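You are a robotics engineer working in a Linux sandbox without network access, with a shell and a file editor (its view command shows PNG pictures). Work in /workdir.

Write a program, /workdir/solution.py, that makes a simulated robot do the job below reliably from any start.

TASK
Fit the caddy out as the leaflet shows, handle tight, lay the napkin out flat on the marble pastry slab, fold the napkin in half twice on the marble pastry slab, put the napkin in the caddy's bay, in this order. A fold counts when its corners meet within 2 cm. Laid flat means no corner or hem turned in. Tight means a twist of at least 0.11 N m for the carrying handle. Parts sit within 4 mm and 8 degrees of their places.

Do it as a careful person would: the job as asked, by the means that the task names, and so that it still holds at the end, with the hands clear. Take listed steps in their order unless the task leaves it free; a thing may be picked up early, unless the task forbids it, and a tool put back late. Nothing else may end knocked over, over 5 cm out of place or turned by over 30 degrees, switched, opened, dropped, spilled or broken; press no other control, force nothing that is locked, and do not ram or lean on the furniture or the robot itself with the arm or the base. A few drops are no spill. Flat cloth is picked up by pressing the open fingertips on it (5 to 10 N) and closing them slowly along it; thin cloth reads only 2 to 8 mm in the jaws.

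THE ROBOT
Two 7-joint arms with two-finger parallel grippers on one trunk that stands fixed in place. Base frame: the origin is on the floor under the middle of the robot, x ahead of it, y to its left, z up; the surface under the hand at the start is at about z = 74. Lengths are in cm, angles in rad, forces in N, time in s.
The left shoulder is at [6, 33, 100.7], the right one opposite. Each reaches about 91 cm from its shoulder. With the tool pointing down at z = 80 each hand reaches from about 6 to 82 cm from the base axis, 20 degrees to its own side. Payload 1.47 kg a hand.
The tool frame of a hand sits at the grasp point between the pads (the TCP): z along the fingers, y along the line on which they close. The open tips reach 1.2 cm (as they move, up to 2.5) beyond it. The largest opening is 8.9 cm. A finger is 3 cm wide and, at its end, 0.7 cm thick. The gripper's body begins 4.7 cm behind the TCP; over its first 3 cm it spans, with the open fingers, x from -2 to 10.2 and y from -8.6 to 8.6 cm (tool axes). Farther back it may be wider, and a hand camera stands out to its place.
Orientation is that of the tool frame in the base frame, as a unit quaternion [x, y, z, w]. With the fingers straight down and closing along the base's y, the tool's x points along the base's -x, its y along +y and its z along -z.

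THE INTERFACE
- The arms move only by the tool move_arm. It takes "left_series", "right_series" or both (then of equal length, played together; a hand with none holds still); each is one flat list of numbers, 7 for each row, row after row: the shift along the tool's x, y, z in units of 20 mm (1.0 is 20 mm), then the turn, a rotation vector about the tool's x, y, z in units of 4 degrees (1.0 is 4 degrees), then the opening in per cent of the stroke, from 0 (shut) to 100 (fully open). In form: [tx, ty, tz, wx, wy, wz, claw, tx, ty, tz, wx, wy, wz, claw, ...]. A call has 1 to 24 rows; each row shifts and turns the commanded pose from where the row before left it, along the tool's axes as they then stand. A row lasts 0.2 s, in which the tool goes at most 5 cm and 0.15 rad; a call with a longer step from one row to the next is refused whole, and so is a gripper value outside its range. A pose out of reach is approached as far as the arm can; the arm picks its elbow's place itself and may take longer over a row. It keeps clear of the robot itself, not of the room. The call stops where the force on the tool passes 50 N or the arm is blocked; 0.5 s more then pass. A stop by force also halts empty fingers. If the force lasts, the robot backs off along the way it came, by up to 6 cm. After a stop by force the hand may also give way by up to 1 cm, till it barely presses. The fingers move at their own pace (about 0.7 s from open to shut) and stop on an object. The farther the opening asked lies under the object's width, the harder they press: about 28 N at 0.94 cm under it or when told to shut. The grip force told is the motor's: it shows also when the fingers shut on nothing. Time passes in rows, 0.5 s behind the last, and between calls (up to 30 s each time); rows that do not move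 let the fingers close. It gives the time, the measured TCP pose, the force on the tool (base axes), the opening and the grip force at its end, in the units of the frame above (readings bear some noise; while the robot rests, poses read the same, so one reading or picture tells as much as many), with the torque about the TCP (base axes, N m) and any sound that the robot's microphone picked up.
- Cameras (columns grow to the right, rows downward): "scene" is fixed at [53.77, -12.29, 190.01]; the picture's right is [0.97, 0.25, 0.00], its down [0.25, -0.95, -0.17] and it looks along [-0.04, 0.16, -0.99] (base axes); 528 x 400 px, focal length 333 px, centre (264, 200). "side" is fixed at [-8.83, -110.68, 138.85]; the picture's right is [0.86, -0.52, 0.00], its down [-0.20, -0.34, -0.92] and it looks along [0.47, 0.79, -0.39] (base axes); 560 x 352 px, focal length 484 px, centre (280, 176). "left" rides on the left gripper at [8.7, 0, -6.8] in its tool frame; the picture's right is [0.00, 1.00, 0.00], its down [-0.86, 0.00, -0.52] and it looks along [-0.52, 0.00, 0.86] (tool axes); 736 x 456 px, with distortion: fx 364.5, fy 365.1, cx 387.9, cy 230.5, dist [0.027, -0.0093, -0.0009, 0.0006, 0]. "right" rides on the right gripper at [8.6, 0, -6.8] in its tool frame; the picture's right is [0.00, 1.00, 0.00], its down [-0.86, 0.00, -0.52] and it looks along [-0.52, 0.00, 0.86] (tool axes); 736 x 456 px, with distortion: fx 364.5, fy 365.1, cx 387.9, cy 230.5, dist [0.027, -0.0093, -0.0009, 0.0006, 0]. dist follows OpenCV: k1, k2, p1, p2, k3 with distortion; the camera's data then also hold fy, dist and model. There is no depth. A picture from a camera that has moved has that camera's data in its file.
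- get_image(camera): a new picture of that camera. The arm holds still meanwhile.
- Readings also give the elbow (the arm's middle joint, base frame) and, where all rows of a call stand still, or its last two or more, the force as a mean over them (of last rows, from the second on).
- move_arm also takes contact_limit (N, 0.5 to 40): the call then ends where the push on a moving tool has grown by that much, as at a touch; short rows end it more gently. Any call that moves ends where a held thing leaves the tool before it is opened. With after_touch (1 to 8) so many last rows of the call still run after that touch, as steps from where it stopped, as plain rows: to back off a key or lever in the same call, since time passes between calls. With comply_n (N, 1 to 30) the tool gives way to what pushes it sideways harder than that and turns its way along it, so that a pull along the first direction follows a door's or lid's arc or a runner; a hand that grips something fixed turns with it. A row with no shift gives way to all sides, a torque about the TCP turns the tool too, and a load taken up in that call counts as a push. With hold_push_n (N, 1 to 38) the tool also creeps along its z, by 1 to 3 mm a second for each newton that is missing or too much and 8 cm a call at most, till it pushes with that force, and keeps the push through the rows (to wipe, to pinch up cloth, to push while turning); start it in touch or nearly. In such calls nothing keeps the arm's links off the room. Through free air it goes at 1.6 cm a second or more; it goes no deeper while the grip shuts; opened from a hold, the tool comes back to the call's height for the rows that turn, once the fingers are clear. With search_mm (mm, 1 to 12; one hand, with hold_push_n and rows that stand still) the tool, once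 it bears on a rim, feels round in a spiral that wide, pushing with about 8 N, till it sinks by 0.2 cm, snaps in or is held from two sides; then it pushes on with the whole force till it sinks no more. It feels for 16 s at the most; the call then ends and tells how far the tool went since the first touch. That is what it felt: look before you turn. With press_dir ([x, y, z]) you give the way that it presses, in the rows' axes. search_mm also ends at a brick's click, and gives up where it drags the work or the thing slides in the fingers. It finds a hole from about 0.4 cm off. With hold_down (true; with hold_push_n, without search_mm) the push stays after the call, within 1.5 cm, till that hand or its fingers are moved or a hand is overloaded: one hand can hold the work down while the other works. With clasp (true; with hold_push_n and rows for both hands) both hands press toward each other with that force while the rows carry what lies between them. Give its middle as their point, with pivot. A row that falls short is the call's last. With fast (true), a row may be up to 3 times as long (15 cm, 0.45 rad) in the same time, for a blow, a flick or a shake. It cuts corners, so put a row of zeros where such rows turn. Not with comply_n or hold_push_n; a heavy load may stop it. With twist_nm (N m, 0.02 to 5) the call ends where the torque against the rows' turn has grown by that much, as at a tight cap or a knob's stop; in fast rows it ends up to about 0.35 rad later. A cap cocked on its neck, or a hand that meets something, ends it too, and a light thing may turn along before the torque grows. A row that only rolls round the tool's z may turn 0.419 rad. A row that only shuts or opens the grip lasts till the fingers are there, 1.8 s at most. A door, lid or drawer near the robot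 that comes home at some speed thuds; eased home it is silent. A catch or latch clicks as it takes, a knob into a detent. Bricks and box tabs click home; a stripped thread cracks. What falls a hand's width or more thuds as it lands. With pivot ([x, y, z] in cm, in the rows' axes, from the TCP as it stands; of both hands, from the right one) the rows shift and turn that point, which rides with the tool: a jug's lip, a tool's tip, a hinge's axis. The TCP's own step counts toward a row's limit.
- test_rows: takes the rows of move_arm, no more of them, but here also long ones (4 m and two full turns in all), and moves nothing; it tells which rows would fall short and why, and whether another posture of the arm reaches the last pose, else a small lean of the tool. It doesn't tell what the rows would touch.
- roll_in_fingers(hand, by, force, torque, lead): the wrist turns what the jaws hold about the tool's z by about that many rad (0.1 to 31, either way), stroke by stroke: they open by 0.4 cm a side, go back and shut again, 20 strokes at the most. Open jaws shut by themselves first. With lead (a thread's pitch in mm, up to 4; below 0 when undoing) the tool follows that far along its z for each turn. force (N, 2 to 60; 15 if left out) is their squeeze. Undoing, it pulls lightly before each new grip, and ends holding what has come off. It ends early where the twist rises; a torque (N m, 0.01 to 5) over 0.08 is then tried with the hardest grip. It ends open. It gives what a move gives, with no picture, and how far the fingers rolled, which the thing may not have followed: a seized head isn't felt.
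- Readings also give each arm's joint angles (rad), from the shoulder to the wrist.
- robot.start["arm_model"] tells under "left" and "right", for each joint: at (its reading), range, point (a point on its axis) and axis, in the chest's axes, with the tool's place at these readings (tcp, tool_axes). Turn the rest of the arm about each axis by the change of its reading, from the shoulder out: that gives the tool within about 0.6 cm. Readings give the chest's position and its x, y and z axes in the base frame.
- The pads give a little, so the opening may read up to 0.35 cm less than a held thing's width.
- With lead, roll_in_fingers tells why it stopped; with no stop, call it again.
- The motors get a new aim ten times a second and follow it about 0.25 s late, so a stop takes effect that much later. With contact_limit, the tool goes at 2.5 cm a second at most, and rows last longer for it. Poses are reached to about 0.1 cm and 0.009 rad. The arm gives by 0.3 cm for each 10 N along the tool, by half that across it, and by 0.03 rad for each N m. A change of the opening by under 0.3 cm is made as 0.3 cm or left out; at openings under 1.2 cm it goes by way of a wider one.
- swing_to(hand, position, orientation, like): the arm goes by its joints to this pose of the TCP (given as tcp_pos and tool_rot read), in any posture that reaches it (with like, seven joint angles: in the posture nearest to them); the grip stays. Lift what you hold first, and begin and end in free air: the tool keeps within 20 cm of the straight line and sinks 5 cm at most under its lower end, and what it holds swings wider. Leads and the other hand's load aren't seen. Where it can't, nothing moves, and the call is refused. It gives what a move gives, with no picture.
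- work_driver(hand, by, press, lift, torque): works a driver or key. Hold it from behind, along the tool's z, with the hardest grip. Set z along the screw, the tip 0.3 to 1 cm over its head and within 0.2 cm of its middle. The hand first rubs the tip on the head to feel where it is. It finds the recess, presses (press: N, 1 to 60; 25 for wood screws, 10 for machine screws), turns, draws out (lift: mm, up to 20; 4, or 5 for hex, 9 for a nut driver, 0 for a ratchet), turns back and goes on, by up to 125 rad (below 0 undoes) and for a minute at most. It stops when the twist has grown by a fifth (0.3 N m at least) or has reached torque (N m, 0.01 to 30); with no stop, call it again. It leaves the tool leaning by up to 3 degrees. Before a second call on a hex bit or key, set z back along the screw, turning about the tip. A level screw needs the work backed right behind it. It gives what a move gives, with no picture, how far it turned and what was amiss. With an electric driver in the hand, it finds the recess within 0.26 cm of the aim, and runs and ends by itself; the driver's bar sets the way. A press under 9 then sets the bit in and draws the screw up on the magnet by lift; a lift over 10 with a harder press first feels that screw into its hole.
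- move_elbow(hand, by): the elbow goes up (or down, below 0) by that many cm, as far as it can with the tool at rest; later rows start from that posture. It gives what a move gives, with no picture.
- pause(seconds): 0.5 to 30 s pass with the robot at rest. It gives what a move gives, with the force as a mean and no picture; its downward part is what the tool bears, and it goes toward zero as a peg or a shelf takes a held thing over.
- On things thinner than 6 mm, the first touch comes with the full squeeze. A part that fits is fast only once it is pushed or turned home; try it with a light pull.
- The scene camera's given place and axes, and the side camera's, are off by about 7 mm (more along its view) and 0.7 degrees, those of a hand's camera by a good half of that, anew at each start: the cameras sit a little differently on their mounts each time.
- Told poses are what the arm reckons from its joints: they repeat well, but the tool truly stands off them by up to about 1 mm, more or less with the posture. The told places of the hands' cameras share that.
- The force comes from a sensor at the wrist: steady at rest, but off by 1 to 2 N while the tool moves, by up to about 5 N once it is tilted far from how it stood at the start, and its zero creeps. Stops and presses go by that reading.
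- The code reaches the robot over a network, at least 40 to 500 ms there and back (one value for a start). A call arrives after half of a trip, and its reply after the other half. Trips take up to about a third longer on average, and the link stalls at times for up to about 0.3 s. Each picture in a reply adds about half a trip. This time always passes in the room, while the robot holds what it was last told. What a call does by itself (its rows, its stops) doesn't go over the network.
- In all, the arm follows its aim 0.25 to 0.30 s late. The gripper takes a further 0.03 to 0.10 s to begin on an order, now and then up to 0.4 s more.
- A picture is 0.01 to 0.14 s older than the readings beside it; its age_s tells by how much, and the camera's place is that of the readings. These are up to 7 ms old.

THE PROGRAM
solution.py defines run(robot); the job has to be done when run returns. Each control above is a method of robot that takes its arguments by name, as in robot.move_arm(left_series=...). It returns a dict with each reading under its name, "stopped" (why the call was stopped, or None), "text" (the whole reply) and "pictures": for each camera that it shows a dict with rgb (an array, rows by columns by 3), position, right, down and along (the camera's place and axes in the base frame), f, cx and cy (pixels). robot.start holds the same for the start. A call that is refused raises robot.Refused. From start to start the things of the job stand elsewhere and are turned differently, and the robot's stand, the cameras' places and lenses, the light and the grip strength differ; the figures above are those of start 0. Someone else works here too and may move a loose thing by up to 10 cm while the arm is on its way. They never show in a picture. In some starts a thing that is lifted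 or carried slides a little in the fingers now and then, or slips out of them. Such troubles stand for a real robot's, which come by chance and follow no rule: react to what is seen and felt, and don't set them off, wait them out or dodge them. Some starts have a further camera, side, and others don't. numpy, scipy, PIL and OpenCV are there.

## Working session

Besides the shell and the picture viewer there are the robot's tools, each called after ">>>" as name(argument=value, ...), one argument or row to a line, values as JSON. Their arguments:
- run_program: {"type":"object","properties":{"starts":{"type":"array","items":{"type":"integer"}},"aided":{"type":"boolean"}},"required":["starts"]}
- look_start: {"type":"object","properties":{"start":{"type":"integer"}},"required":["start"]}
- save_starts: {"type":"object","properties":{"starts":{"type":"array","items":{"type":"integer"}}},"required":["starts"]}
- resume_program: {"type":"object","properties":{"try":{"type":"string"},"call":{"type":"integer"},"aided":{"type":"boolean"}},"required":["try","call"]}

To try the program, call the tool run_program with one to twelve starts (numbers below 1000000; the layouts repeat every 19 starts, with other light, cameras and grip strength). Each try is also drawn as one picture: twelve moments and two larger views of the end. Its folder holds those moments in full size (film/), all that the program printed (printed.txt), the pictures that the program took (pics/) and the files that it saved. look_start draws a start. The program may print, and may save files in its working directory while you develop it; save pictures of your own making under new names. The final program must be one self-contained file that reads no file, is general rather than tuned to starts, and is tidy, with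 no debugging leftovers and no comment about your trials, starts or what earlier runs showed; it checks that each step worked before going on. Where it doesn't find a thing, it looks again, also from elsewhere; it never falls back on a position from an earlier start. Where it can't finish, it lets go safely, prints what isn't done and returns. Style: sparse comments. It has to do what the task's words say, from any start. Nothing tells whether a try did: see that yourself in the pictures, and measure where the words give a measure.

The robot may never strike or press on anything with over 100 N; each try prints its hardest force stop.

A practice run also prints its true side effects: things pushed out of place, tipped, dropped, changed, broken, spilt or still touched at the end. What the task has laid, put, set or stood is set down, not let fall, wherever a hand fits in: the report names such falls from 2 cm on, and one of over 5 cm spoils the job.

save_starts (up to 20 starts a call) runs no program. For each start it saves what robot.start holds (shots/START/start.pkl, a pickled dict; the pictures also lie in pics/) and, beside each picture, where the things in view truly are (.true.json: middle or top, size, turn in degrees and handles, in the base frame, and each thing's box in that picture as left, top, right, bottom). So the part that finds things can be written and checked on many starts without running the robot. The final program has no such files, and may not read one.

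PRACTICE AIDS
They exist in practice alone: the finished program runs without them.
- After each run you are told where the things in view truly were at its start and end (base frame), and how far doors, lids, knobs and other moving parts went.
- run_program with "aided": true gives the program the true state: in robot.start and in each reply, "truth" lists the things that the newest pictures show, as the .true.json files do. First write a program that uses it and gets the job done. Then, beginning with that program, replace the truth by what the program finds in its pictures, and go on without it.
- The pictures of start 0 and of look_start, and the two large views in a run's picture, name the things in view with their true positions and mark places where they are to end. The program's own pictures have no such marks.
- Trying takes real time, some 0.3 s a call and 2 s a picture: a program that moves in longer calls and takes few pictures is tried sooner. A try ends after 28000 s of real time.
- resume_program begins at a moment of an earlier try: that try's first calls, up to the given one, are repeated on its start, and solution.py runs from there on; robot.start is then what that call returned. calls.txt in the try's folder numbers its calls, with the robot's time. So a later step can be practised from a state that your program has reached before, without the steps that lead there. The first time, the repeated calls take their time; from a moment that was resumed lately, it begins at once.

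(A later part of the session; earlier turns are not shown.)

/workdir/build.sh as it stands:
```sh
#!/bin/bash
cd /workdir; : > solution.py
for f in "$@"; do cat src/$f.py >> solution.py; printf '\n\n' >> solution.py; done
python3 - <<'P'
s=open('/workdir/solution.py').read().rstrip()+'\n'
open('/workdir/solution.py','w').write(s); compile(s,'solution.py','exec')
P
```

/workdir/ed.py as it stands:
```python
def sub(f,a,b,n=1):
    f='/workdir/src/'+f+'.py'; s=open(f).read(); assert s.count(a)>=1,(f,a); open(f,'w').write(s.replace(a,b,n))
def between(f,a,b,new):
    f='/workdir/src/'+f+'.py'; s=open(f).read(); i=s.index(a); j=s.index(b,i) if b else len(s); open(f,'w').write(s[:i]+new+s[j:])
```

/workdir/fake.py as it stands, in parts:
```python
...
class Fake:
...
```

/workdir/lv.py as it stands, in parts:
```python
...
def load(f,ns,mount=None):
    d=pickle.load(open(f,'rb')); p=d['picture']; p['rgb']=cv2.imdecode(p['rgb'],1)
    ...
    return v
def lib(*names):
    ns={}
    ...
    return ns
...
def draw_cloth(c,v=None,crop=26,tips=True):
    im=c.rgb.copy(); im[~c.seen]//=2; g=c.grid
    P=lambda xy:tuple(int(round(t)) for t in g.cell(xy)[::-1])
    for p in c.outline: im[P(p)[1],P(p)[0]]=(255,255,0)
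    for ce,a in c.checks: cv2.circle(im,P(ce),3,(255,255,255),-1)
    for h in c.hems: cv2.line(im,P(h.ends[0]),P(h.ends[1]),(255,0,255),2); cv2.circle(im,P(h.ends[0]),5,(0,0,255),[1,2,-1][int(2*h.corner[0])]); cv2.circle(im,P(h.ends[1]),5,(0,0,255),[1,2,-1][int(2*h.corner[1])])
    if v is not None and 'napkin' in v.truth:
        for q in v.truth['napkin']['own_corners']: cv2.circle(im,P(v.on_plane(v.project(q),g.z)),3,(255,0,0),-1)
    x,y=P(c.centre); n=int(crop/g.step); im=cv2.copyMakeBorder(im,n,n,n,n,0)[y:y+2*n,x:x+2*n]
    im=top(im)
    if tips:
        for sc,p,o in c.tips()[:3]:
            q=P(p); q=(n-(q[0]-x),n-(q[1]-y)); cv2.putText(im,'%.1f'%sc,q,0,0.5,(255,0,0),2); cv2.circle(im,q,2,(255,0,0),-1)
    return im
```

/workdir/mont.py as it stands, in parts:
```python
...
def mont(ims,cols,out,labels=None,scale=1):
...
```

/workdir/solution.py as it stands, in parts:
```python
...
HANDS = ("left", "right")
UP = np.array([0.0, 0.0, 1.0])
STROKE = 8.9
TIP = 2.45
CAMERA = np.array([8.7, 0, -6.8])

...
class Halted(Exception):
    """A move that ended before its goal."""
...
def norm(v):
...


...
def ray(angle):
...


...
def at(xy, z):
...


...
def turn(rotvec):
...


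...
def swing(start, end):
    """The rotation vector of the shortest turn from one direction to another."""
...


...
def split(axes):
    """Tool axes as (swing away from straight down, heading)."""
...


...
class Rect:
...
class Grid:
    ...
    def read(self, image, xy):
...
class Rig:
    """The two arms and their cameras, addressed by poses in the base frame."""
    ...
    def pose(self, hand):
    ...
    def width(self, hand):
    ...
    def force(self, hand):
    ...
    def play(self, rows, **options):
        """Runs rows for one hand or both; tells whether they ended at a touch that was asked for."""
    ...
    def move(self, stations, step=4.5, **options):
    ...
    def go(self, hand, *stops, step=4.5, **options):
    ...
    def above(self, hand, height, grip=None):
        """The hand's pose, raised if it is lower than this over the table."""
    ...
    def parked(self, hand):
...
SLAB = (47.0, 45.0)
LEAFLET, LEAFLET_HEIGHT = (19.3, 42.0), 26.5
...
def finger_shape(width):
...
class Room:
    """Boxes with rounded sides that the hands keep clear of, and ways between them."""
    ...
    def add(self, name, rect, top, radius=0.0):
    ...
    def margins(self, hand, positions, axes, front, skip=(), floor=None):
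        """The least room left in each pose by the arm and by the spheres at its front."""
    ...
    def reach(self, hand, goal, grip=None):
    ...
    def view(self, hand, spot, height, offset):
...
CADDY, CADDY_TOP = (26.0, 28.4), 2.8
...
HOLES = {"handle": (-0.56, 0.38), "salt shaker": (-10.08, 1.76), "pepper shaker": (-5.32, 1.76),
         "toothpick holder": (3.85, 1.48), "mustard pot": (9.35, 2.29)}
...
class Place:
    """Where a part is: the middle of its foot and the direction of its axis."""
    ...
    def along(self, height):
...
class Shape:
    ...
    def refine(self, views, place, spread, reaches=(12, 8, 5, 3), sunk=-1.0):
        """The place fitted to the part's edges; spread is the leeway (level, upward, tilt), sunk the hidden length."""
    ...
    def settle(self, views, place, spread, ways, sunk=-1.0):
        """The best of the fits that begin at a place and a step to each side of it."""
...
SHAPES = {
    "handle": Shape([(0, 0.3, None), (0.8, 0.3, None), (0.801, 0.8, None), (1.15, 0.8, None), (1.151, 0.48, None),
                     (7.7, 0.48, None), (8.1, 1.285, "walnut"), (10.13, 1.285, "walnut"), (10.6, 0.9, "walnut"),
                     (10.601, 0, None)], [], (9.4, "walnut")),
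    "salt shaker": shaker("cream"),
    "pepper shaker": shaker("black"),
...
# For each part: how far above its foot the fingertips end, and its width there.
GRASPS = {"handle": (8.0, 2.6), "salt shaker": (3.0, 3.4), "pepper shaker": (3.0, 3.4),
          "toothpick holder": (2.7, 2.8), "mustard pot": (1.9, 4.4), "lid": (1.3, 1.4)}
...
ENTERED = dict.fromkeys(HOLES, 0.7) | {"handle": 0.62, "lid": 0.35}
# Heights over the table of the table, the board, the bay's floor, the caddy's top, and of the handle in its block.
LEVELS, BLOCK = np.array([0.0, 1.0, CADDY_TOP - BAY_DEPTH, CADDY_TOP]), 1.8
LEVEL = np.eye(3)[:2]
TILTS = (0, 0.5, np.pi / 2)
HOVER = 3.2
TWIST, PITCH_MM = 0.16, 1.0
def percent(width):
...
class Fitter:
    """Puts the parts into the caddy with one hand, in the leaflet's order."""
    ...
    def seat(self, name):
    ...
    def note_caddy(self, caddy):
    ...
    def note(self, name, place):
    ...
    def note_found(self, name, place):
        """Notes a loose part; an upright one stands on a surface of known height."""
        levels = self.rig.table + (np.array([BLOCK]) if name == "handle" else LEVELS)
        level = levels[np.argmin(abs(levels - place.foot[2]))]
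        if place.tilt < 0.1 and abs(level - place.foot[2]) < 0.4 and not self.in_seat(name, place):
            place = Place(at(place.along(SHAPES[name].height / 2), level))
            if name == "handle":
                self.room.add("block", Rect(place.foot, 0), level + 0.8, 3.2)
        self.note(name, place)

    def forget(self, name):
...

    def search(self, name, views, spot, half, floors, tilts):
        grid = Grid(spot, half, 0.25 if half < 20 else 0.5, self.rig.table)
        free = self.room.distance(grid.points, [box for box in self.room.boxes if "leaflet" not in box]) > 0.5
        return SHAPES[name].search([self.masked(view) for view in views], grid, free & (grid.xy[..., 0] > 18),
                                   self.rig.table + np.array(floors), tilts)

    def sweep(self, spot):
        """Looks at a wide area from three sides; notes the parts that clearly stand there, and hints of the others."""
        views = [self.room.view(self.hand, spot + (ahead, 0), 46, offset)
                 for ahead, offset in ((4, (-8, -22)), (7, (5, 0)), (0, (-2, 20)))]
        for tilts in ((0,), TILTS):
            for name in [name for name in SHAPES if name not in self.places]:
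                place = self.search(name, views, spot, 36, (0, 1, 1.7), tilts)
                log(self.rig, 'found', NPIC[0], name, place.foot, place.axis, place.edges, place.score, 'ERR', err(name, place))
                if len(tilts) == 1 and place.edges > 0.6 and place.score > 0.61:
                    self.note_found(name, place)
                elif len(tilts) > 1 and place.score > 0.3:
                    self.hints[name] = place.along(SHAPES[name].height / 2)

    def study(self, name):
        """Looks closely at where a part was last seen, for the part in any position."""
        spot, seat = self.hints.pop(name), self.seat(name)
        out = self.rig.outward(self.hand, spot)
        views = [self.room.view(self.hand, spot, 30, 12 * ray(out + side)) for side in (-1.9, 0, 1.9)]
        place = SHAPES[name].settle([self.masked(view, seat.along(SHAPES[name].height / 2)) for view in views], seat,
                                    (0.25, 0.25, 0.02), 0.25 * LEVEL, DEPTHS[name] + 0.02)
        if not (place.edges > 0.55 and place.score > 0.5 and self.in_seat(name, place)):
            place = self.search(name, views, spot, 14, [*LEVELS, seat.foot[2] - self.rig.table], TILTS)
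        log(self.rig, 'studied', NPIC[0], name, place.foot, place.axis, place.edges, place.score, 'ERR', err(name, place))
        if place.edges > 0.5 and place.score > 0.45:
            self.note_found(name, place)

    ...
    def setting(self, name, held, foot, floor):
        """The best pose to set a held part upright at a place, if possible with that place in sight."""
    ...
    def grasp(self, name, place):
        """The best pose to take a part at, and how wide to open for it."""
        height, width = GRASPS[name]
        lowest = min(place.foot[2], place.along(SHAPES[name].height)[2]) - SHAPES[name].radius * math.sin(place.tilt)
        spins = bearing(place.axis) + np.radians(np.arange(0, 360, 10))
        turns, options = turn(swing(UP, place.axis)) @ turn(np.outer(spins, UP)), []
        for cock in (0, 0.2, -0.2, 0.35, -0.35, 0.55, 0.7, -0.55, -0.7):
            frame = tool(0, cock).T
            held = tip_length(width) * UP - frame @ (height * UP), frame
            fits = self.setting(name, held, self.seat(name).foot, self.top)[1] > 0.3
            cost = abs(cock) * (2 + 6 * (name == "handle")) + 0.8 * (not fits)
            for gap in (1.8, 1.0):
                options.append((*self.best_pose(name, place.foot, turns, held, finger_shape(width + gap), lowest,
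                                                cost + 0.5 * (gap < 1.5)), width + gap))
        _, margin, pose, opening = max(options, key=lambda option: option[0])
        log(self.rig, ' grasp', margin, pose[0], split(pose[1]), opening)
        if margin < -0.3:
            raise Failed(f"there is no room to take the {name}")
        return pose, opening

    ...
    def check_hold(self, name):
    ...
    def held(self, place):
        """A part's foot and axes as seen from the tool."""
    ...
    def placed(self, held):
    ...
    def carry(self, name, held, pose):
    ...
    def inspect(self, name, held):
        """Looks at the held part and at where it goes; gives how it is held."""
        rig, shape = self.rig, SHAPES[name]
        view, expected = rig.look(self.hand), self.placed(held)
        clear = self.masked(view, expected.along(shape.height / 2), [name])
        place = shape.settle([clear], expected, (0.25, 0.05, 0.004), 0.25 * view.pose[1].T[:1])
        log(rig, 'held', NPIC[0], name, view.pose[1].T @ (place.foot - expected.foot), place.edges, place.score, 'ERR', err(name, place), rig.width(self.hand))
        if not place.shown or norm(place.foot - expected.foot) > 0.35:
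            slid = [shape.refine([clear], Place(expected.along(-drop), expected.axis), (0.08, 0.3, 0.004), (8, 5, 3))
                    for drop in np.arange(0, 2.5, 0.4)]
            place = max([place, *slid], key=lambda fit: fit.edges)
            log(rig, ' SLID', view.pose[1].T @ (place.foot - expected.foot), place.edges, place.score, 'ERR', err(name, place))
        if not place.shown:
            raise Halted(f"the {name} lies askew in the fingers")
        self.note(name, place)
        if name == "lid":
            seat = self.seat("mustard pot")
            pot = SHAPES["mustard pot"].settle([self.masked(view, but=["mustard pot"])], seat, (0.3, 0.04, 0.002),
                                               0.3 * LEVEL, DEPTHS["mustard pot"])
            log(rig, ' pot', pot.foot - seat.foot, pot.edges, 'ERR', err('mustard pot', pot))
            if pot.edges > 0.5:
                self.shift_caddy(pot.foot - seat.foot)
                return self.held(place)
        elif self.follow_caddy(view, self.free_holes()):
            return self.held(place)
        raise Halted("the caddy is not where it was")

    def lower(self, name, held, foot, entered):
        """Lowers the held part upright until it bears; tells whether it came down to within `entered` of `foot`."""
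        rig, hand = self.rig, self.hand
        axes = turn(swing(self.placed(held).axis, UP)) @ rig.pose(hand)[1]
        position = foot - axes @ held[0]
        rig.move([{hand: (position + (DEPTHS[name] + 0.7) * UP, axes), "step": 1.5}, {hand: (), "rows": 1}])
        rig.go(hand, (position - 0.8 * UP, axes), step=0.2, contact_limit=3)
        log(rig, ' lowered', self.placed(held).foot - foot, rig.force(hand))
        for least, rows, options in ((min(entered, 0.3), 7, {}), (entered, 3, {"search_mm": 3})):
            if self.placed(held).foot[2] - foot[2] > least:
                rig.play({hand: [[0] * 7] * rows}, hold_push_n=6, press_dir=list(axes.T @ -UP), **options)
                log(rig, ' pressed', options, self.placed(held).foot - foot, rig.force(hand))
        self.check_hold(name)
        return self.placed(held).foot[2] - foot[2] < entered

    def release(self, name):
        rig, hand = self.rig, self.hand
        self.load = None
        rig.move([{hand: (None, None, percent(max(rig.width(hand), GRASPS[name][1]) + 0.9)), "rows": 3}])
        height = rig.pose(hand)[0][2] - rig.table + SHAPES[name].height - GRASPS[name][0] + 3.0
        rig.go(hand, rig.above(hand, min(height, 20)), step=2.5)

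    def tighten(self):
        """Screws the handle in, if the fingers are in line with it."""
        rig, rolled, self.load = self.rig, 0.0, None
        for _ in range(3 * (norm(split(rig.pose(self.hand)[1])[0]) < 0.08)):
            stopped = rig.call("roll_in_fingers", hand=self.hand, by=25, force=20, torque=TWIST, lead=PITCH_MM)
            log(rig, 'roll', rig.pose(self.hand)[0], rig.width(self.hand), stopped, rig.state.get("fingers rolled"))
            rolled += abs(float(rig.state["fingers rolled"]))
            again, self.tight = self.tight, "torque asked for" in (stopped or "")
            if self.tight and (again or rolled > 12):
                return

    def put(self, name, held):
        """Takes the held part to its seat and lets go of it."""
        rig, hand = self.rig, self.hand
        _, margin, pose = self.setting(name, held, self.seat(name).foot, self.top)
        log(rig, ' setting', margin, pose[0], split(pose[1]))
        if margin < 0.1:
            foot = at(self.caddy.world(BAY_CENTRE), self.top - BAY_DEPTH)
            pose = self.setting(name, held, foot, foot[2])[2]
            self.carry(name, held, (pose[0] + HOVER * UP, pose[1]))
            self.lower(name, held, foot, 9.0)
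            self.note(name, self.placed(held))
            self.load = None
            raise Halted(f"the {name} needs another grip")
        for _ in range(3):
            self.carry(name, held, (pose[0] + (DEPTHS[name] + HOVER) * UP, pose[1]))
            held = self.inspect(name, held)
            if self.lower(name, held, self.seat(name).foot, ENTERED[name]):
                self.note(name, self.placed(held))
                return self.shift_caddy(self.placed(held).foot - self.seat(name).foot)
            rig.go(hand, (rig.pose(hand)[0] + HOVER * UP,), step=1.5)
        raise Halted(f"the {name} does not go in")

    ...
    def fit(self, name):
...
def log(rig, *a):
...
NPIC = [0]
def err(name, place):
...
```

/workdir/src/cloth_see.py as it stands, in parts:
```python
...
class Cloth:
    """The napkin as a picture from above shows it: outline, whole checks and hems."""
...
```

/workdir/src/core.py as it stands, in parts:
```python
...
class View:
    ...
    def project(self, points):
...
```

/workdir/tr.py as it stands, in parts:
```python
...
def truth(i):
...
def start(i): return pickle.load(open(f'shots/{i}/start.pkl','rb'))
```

View /tmp/a.png

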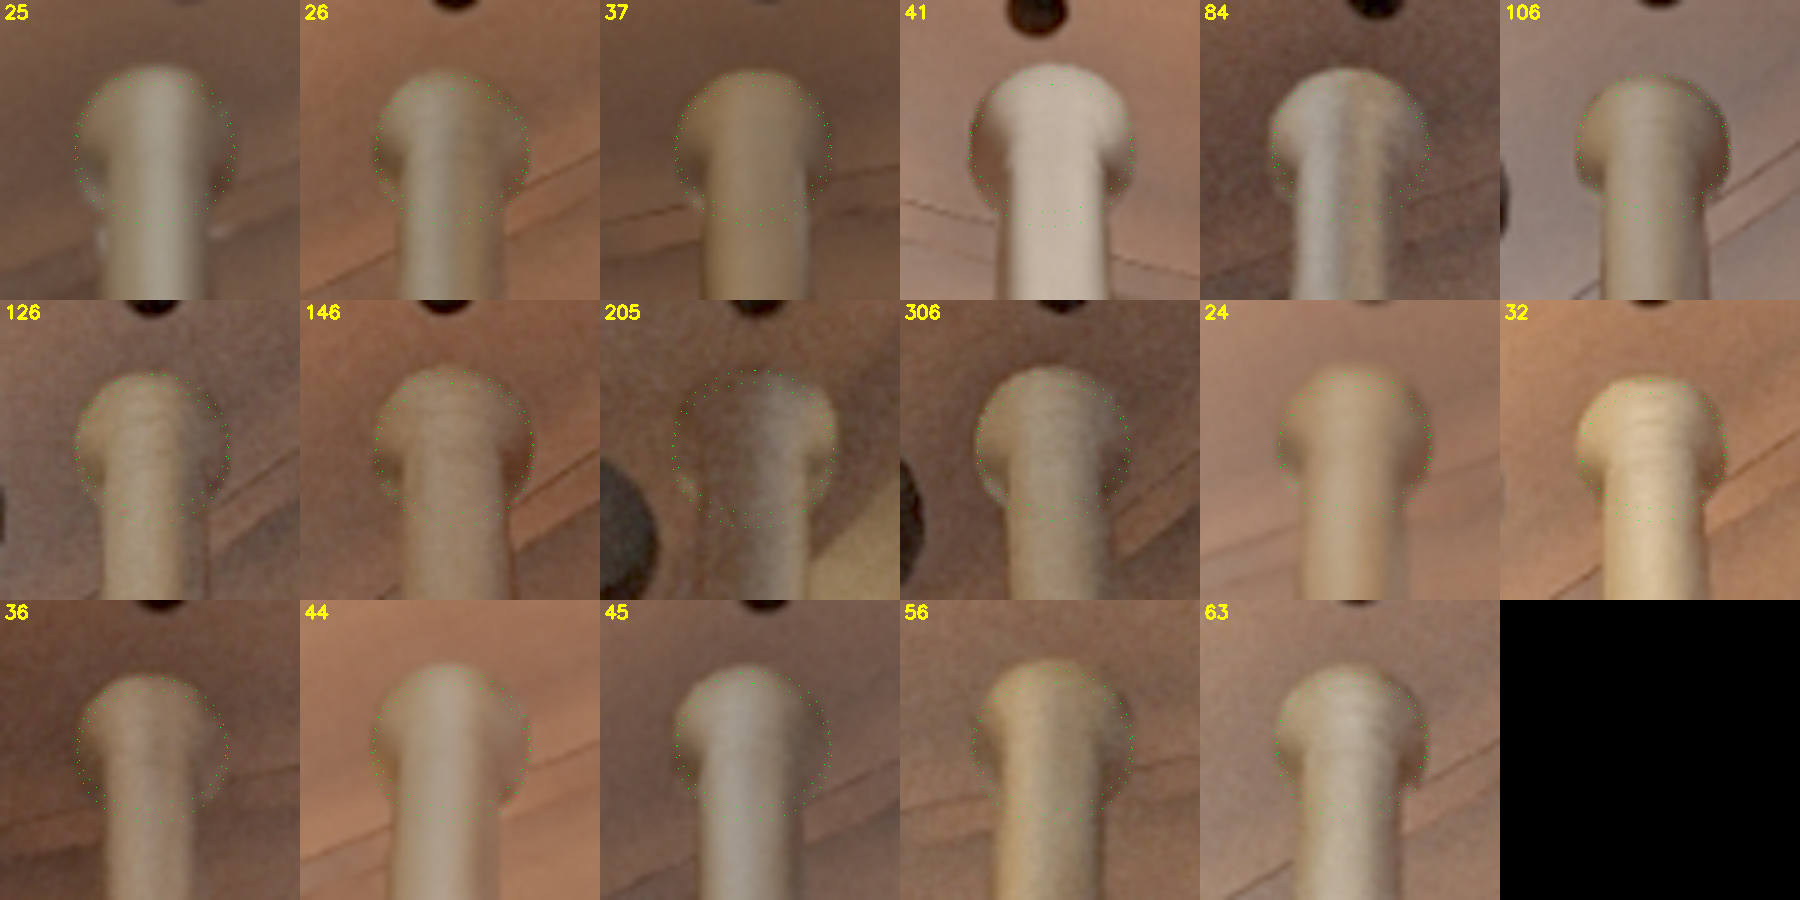

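```bash
cd /workdir && python3 - <<'E'
from ed import *
D='parts_do'
between(D,'GRASPS = {','# Heights over','''GRASPS = {"handle": (6.8, 2.6), "salt shaker": (2.1, 3.4), "pepper shaker": (2.1, 3.4),
          "toothpick holder": (2.0, 2.8), "mustard pot": (1.8, 4.4), "lid": (1.25, 1.4)}
DEPTHS = dict.fromkeys(HOLES, 1.2) | {"handle": 0.8, "lid": 0.63}
# How far a part has to sink to be in its hole, and where to try for the hole.
SUNK = dict.fromkeys(HOLES, 0.6) | {"handle": 0.35, "lid": 0.3}
PECKS = [at(radius * ray(2 * np.pi * i / count), 0) for radius, count in ((0, 1), (0.2, 6), (0, 1), (0.4, 9)) for i in range(count)]
''')
sub(D,'TILTS = (0, 0.5, np.pi / 2)\n','')
sub(D,'half, floors, tilts):','half, floors, upright=False):')
sub(D,'np.array(floors), tilts)','np.array(floors), upright)')
sub(D,'for tilts in ((0,), TILTS):','for upright in (True, False):')
sub(D,'(0, 1, 1.7), tilts)','(0, 1, 1.7), upright)')
sub(D,'if len(tilts) == 1 and place.edges > 0.6 and place.score > 0.61:','if upright and place.edges > 0.6 and place.score > 0.61:')
sub(D,'elif len(tilts) > 1 and place.score > 0.3:','elif not upright and place.score > 0.4:')
sub(D,'self.rig.table], TILTS)','self.rig.table])')
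sub(D,'frame @ (height * UP), frame','frame @ UP * (height + FINGER * abs(math.sin(cock))), frame')
sub('core','TIP = 2.45\n','TIP, FINGER = 2.45, 1.5\n')
between(D,'        place = shape.settle([clear], expected','        self.note(name, place)\n        if name == "lid"','''        place = shape.settle([clear], expected, (0.25, 0.03, 0.02 if name == "handle" else 0.004), 0.25 * view.pose[1].T[:1])
        log(rig, 'held', NPIC[0], name, view.pose[1].T @ (place.foot - expected.foot), place.axis - expected.axis, place.edges, place.score, 'ERR', err(name, place), rig.width(self.hand))
        if not place.shown or norm(place.foot - expected.foot) > 0.35:
            slid = [shape.refine([clear], Place(expected.along(-drop), expected.axis), (0.08, 0.3, 0.004), (8, 5, 3))
                    for drop in np.arange(0, 3.0, 0.3)]
            place = max([place, *slid], key=lambda fit: fit.edges)
            log(rig, ' SLID', view.pose[1].T @ (place.foot - expected.foot), place.edges, place.score, 'ERR', err(name, place))
        if place.edges < 0.3:
            raise Halted(f"the {name} lies askew in the fingers")
''')
between(D,'    def lower(','    def release(','''    def lower(self, name, held, foot, pecks):
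        """Lowers the held part upright until it bears, at one place after another; tells whether it sank in."""
        rig, hand, heights = self.rig, self.hand, []
        axes = turn(swing(self.placed(held).axis, UP)) @ rig.pose(hand)[1]
        for shift in pecks:
            position = foot + shift - axes @ held[0]
            hover = position + (DEPTHS[name] + 0.6) * UP
            rig.go(hand, rig.above(hand, hover[2] - rig.table), (hover, axes), (), step=1.5)
            rig.go(hand, (position - 0.8 * UP, axes), step=0.2, contact_limit=3)
            log(rig, ' lowered', self.placed(held).foot - foot, rig.force(hand))
            if self.placed(held).foot[2] - foot[2] > 0.3:
                rig.play({hand: [[0] * 7] * 7}, hold_push_n=6, press_dir=list(axes.T @ -UP))
                log(rig, ' pressed', self.placed(held).foot - foot, rig.force(hand))
            self.check_hold(name)
            heights.append(self.placed(held).foot[2] - foot[2])
            if heights[-1] < max(np.median(heights), DEPTHS[name]) - SUNK[name]:
                return True
        return False

''')
sub(D,'self.lower(name, held, foot, 9.0)','self.lower(name, held, foot, PECKS[:1])')
sub(D,'''        for _ in range(3):
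            self.carry(name, held, (pose[0] + (DEPTHS''','''        for pecks in (PECKS[:8], PECKS):
            self.carry(name, held, (pose[0] + (DEPTHS''')
sub(D,'self.seat(name).foot, ENTERED[name]):','self.seat(name).foot, pecks):')
sub(D,'''            if self.tight and (again or rolled > 12):
''','''            if self.tight and (again or rolled > 12) or "nothing" in (stopped or ""):
''')
E
./build.sh core survey room parts_see parts_do dbg exp5
cat > t5.py <<'E'
import sys,os,time; from tr import *; from fake import Fake
src=open('solution.py').read(); os.chdir('/tmp'); ns={}; exec(compile(src,'solution.py','exec'),ns); globals().update(ns); os.chdir('/workdir')
TN={'handle':'carrying handle','lid':'mustard pot lid'}
for i in map(int,sys.argv[1:]):
    T=truth(i); rob=Fake(start(i)); rig=Rig(rob); room=Room(rig); ns['LOG']=open(os.devnull,'w'); slab=Rect(T['marble pastry slab']['top'],0,SLAB)
    L=T.get('caddy leaflet')
    if L:
        for level in range(1,5): room.add(f"leaflet {level}", Rect(L['centre'], np.radians(L['yaw']+90), (LEAFLET[0] * (1.25 - level / 4), LEAFLET[1])), 74+ LEAFLET_HEIGHT * level / 4, 0.3)
    rig.move([{h:rig.parked(h) for h in HANDS}])
    f=Fitter.__new__(Fitter); f.rig,f.room,f.slab,f.hand,f.places,f.seated,f.top=rig,room,slab,'left',{},set(),76.8; c=T['table caddy']; f.note_caddy(Rect(c['centre'],np.radians(c['yaw']),CADDY))
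    for n,sh in SHAPES.items():
        o=T.get(TN.get(n,n))
        if o is None: continue
        t=np.radians(o['tilt']); ax=np.array([0,np.sin(t),np.cos(t)]) if i!=18 else np.array([np.sin(t),0,np.cos(t)]); f.note(n,Place(np.array(o['centre'])-ax*sh.height/2,ax))
    out=[]; t0=time.time()
    for n in list(f.places):
        p=f.places[n]; rob.thick=0
        try: pose,op=f.grasp(n,p)
        except Failed as e: out.append(str(e)); continue
        gm=room.margins('left',pose[0][None],pose[1][None],finger_shape(op),[n])[0]
        room.reach('left',(pose[0]+6*UP,pose[1]),grip=percent(op)); rob.thick=GRASPS[n][1]; rig.go('left',(*pose,0)); held=f.held(p); _,m,q=f.setting(n,held,f.seat(n).foot,f.top)
        tr=[]; _go=rig.go; rig.go=lambda h,*w,**k:(tr.extend(w),_go(h,*w,**k))[1]
        f.carry(n,held,(q[0]+3.7*UP,q[1])); rig.go=_go; rig.go('left',q); f.seated.add(n); f.note(n,f.seat(n)); rig.go('left',(q[0]+6*UP,))
        out.append('%s l%.0f g%.1f o%.1f m%.1f up%.0f'%(n[:3],np.degrees(norm(split(pose[1])[0])),gm,op-GRASPS[n][1],m,tr[0][0][2]-pose[0][2]))
    print(i,' | '.join(out),'cpu%.1f'%(time.time()-t0))
E
python3 t5.py $(seq 0 18)
```

```text
0 han l0 g2.5 o1.8 m6.0 up5 | sal l0 g3.2 o1.8 m1.0 up7 | pep l0 g3.0 o1.8 m1.0 up12 | too l0 g1.3 o1.8 m0.8 up9 | mus l0 g3.2 o1.8 m0.7 up5 | lid l0 g2.7 o1.8 m0.6 up9 cpu1.3
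1 han l0 g5.2 o1.8 m6.0 up5 | sal l0 g5.1 o1.8 m1.0 up5 | pep l0 g1.8 o1.8 m0.8 up16 | too l0 g1.8 o1.8 m0.8 up5 | mus l0 g9.7 o1.8 m0.7 up5 | lid l0 g5.1 o1.8 m0.6 up9 cpu1.3
2 han l0 g5.4 o1.8 m6.0 up5 | sal l11 g1.7 o1.8 m1.0 up5 | pep l0 g2.8 o1.8 m0.8 up9 | too l0 g3.0 o1.8 m0.8 up12 | mus l0 g7.5 o1.8 m0.7 up9 | lid l0 g1.9 o1.8 m0.6 up12 cpu1.6
3 han l0 g6.3 o1.8 m6.0 up3 | sal l0 g1.6 o1.8 m1.0 up5 | pep l0 g3.5 o1.8 m1.0 up9 | too l0 g2.1 o1.8 m0.8 up5 | mus l0 g4.1 o1.8 m0.7 up5 | lid l0 g2.4 o1.8 m0.6 up9 cpu1.2
4 han l0 g6.0 o1.8 m4.2 up3 | sal l0 g1.9 o1.8 m1.0 up5 | pep l0 g5.4 o1.8 m0.9 up12 | too l0 g2.1 o1.8 m0.8 up5 | mus l0 g7.8 o1.8 m0.7 up7 | lid l0 g4.0 o1.8 m0.6 up9 cpu1.1
5 han l0 g4.6 o1.8 m6.0 up3 | sal l0 g0.9 o1.8 m1.0 up5 | pep l0 g3.0 o1.8 m1.0 up12 | too l0 g1.6 o1.8 m0.8 up12 | mus l0 g2.9 o1.8 m0.7 up9 | lid l0 g1.8 o1.8 m0.6 up9 cpu1.3
6 han l0 g5.8 o1.8 m3.7 up5 | sal l0 g1.4 o1.8 m1.0 up5 | pep l70 g2.3 o1.8 m1.1 up9 | too l0 g2.9 o1.8 m0.8 up12 | mus l0 g6.8 o1.8 m0.7 up9 | lid l0 g1.7 o1.8 m0.6 up12 cpu1.6
7 han l0 g7.0 o1.8 m4.1 up3 | sal l0 g1.6 o1.8 m1.0 up5 | pep l0 g4.4 o1.8 m1.0 up9 | too l0 g1.8 o1.8 m0.8 up12 | mus l29 g5.6 o1.8 m0.7 up9 | lid l0 g2.2 o1.8 m0.6 up9 cpu1.5
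8 han l0 g2.3 o1.8 m3.9 up3 | sal l0 g1.8 o1.8 m1.0 up5 | pep l0 g4.2 o1.8 m1.0 up9 | too l0 g2.4 o1.8 m0.8 up12 | mus l0 g3.3 o1.8 m0.7 up9 | lid l0 g1.9 o1.8 m0.6 up9 cpu1.5
9 han l0 g2.1 o1.8 m6.0 up5 | sal l11 g3.5 o1.8 m1.0 up5 | pep l0 g3.5 o1.8 m0.9 up9 | too l0 g2.3 o1.8 m0.8 up5 | mus l0 g7.3 o1.8 m0.7 up7 | lid l0 g4.0 o1.8 m0.6 up9 cpu1.3
10 han l0 g4.4 o1.8 m6.0 up5 | sal l0 g2.5 o1.8 m1.0 up5 | pep l0 g3.7 o1.8 m0.9 up16 | too l0 g1.8 o1.8 m0.8 up5 | mus l0 g9.7 o1.8 m0.7 up7 | lid l0 g3.6 o1.8 m0.6 up9 cpu1.2
11 han l0 g6.4 o1.8 m6.0 up3 | sal l0 g2.0 o1.8 m1.0 up5 | pep l0 g3.7 o1.8 m1.0 up9 | too l0 g2.4 o1.8 m0.8 up12 | mus l0 g5.1 o1.8 m0.7 up9 | lid l0 g1.5 o1.8 m0.6 up9 cpu1.3
12 han l0 g3.4 o1.8 m6.0 up3 | sal l0 g0.9 o1.8 m1.0 up5 | pep l0 g4.9 o1.8 m0.8 up9 | too l0 g1.5 o1.8 m0.8 up12 | mus l0 g4.6 o1.8 m0.7 up9 | lid l0 g1.8 o1.8 m0.6 up9 cpu1.6
13 han l0 g4.4 o1.8 m6.0 up3 | sal l0 g2.2 o1.8 m1.0 up5 | pep l0 g6.0 o1.8 m1.0 up9 | too l0 g1.5 o1.8 m0.8 up12 | mus l0 g2.9 o1.8 m0.7 up12 | lid l0 g2.1 o1.8 m0.6 up9 cpu1.4
14 han l0 g3.5 o1.8 m6.0 up5 | sal l0 g3.0 o1.8 m1.0 up5 | pep l0 g3.2 o1.8 m0.9 up7 | too l0 g1.6 o1.8 m0.8 up5 | mus l0 g7.0 o1.8 m0.7 up7 | lid l0 g2.4 o1.8 m0.6 up9 cpu1.2
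15 han l0 g3.2 o1.8 m6.0 up5 | sal l0 g3.5 o1.8 m1.0 up9 | pep l0 g1.9 o1.8 m0.9 up5 | too l0 g1.6 o1.8 m0.8 up5 | mus l0 g5.2 o1.8 m0.7 up5 | lid l0 g7.8 o1.8 m0.6 up9 cpu1.2
16 han l0 g4.3 o1.8 m5.3 up3 | sal l0 g1.9 o1.8 m1.0 up5 | pep l11 g1.5 o1.8 m1.0 up5 | too l0 g1.8 o1.8 m0.8 up12 | mus l0 g6.2 o1.8 m0.7 up9 | lid l0 g1.8 o1.8 m0.6 up9 cpu1.5
17 han l0 g3.2 o1.8 m6.0 up3 | sal l0 g1.9 o1.8 m1.0 up5 | pep l0 g3.7 o1.8 m0.8 up9 | too l0 g2.6 o1.8 m0.8 up16 | mus l0 g5.4 o1.8 m0.7 up12 | lid l0 g2.5 o1.8 m0.6 up9 cpu1.3
18 han l0 g4.2 o1.8 m6.0 up5 | sal l0 g4.0 o1.8 m1.0 up5 | pep l0 g6.5 o1.8 m0.9 up9 | too l0 g1.9 o1.8 m0.8 up12 | mus l23 g2.3 o1.8 m0.7 up9 | lid l0 g1.9 o1.8 m0.6 up9 cpu1.4
```

```bash
cd /workdir; python3 - <<'E'
s=open('lv.py').read()
s=s.replace("cv2.circle(im,P(v.on_plane(v.project(q),g.z)),3,(255,0,0),-1)","cv2.circle(im,P(q),3,(255,0,0),-1)")
open('lv.py','w').write(s)
E
cat > c6.py <<'E'
from lv import *
import re
ns=lib('core','survey','cloth_see'); globals().update(ns)
ims=[];lab=[]
for s in map(int,sys.argv[1:]):
    txt=open(f'runs/007_start{s}/log.txt').read()
    L=re.findall(r'LOOK (\d+) open ([\d.]+).*?(?:\n.*? lay (\d)|\Z)',txt,re.S)[:6]
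    for k,o,n in L:
        v=load(f'runs/007_start{s}/view_{int(k):03d}_right.pkl',ns); c=Cloth(v,v.truth['napkin']['centre'],74.2)
        ims.append(cv2.resize(draw_cloth(c,v,tips=False),None,fx=0.72,fy=0.72,interpolation=cv2.INTER_AREA)); lab.append(f'{s}: {o} n{n}')
    for _ in range(6-len(L)): ims.append(ims[-1]*0); lab.append('')
mont(ims,6,'/tmp/a.png',lab)
E
python3 c6.py 0 3 5 8 9 10
```

```text
(no output)
```

View /tmp/a.png

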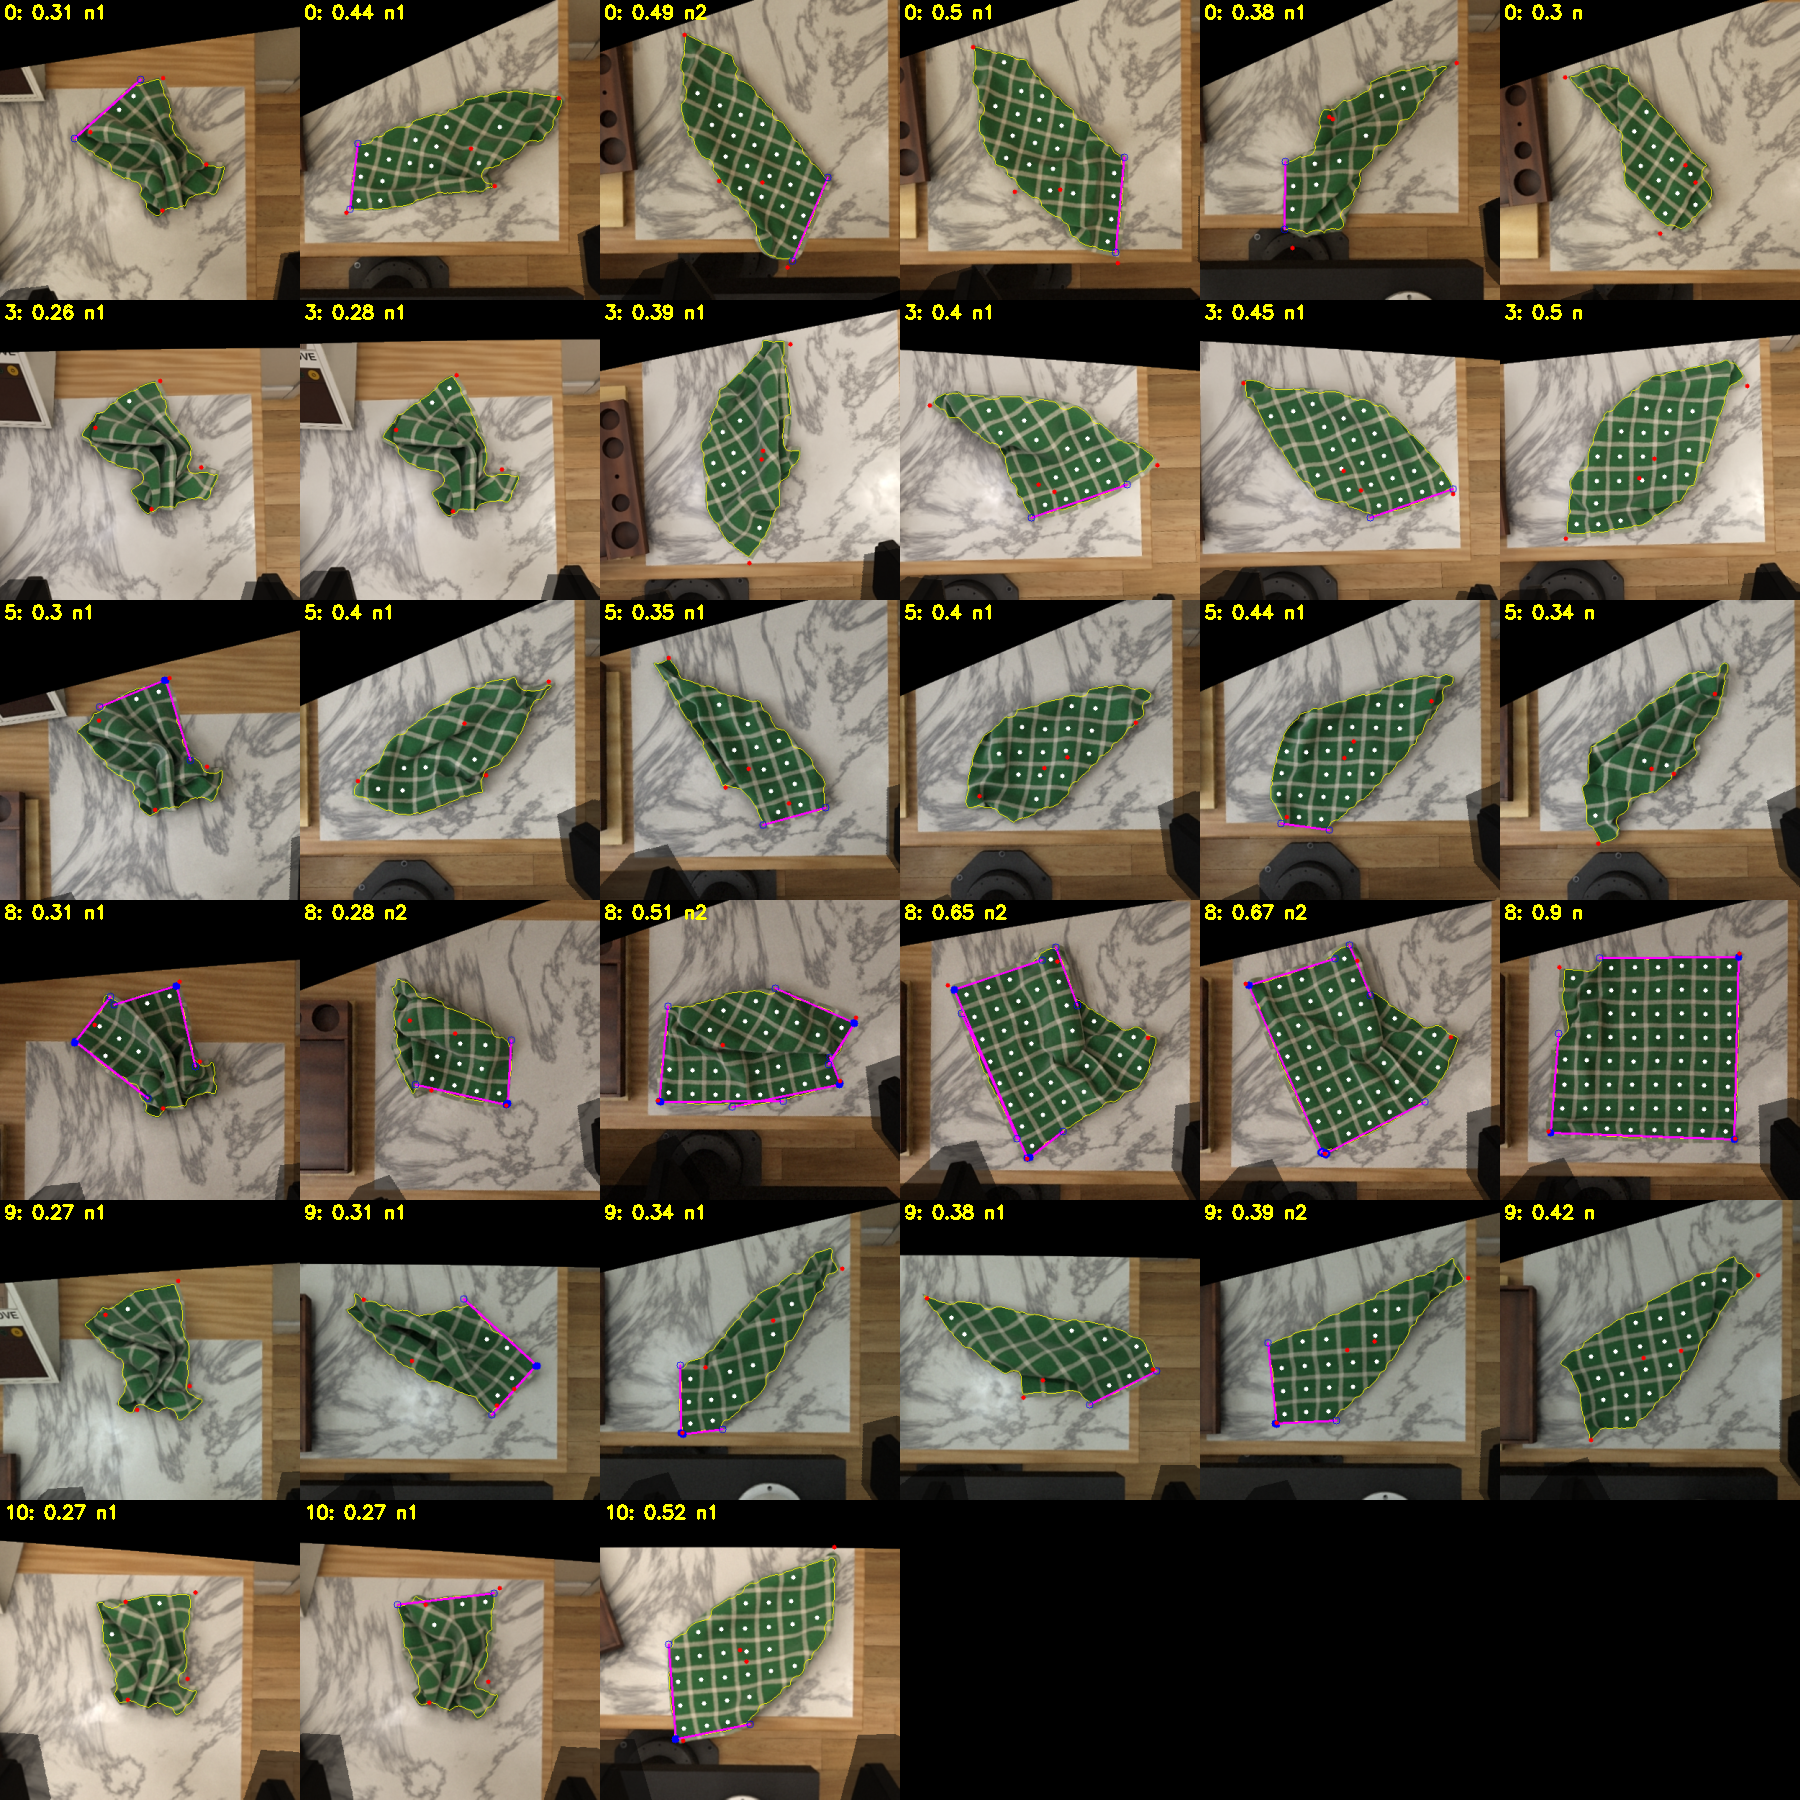

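```bash
cd /workdir && cat > c7.py <<'E'
from lv import *
import re
ns=lib('core','survey','cloth_see'); globals().update(ns)
ims=[]
for s,i in ((8,5),(10,2),(9,2)):
    txt=open(f'runs/007_start{s}/log.txt').read(); k=int(re.findall(r'LOOK (\d+)',txt)[i])
    v=load(f'runs/007_start{s}/view_{k:03d}_right.pkl',ns); c=Cloth(v,v.truth['napkin']['centre'],74.2); print(v.truth['napkin'])
    sl=np.s_[156:516,156:516]; rgb=cv2.GaussianBlur(c.rgb.astype(np.float32),(0,0),0.8)+4
    ring=ndimage.binary_dilation(c.mask,iterations=24)&~ndimage.binary_dilation(c.mask,iterations=10)
    w=np.log(rgb[...,0]/rgb[...,2]); w-=np.median(w[ring]); w2=np.log(rgb[...,1]/rgb[...,2]); w2-=np.median(w2[ring])
    for im in (c.rgb[sl][...,::-1],np.clip(w*400+100,0,255).astype(np.uint8)[sl],np.clip(w2*600+60,0,255).astype(np.uint8)[sl]): ims.append(cv2.resize(im,None,fx=1.6,fy=1.6))
mont(ims,3,'/tmp/a.png')
E
python3 c7.py
```

```text
{'name': 'napkin', 'centre': [50.2, -22.1, 74.3], 'corners': [[36.1, -5.5, 74.3], [34.8, -37.9, 74.3], [67.0, -38.6, 74.1], [64.6, -7.3, 74.1]], 'top_z': 76.0, 'own_corners': [[36.1, -5.5, 74.3], [64.6, -7.3, 74.1], [67.0, -38.6, 74.1], [34.8, -37.9, 74.3]], 'lies_open': 0.9}
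{'name': 'napkin', 'centre': [38.5, -35.2, 74.9], 'corners': [[21.2, -22.1, 74.5], [40.7, -47.8, 74.1], [54.9, -48.3, 74.1], [37.6, -20.2, 75.2]], 'top_z': 77.3, 'own_corners': [[37.0, -32.0, 74.1], [21.2, -22.1, 74.5], [35.0, -33.1, 75.4], [54.9, -48.3, 74.1]], 'lies_open': 0.52}
{'name': 'napkin', 'centre': [36.9, -31.1, 75.2], 'corners': [[20.6, -19.5, 74.1], [49.1, -45.6, 74.1], [53.3, -43.6, 74.1], [23.7, -17.4, 74.1]], 'top_z': 77.9, 'own_corners': [[49.1, -45.6, 74.1], [40.1, -33.6, 74.1], [20.7, -17.9, 74.1], [32.0, -21.9, 74.1]], 'lies_open': 0.34}
```

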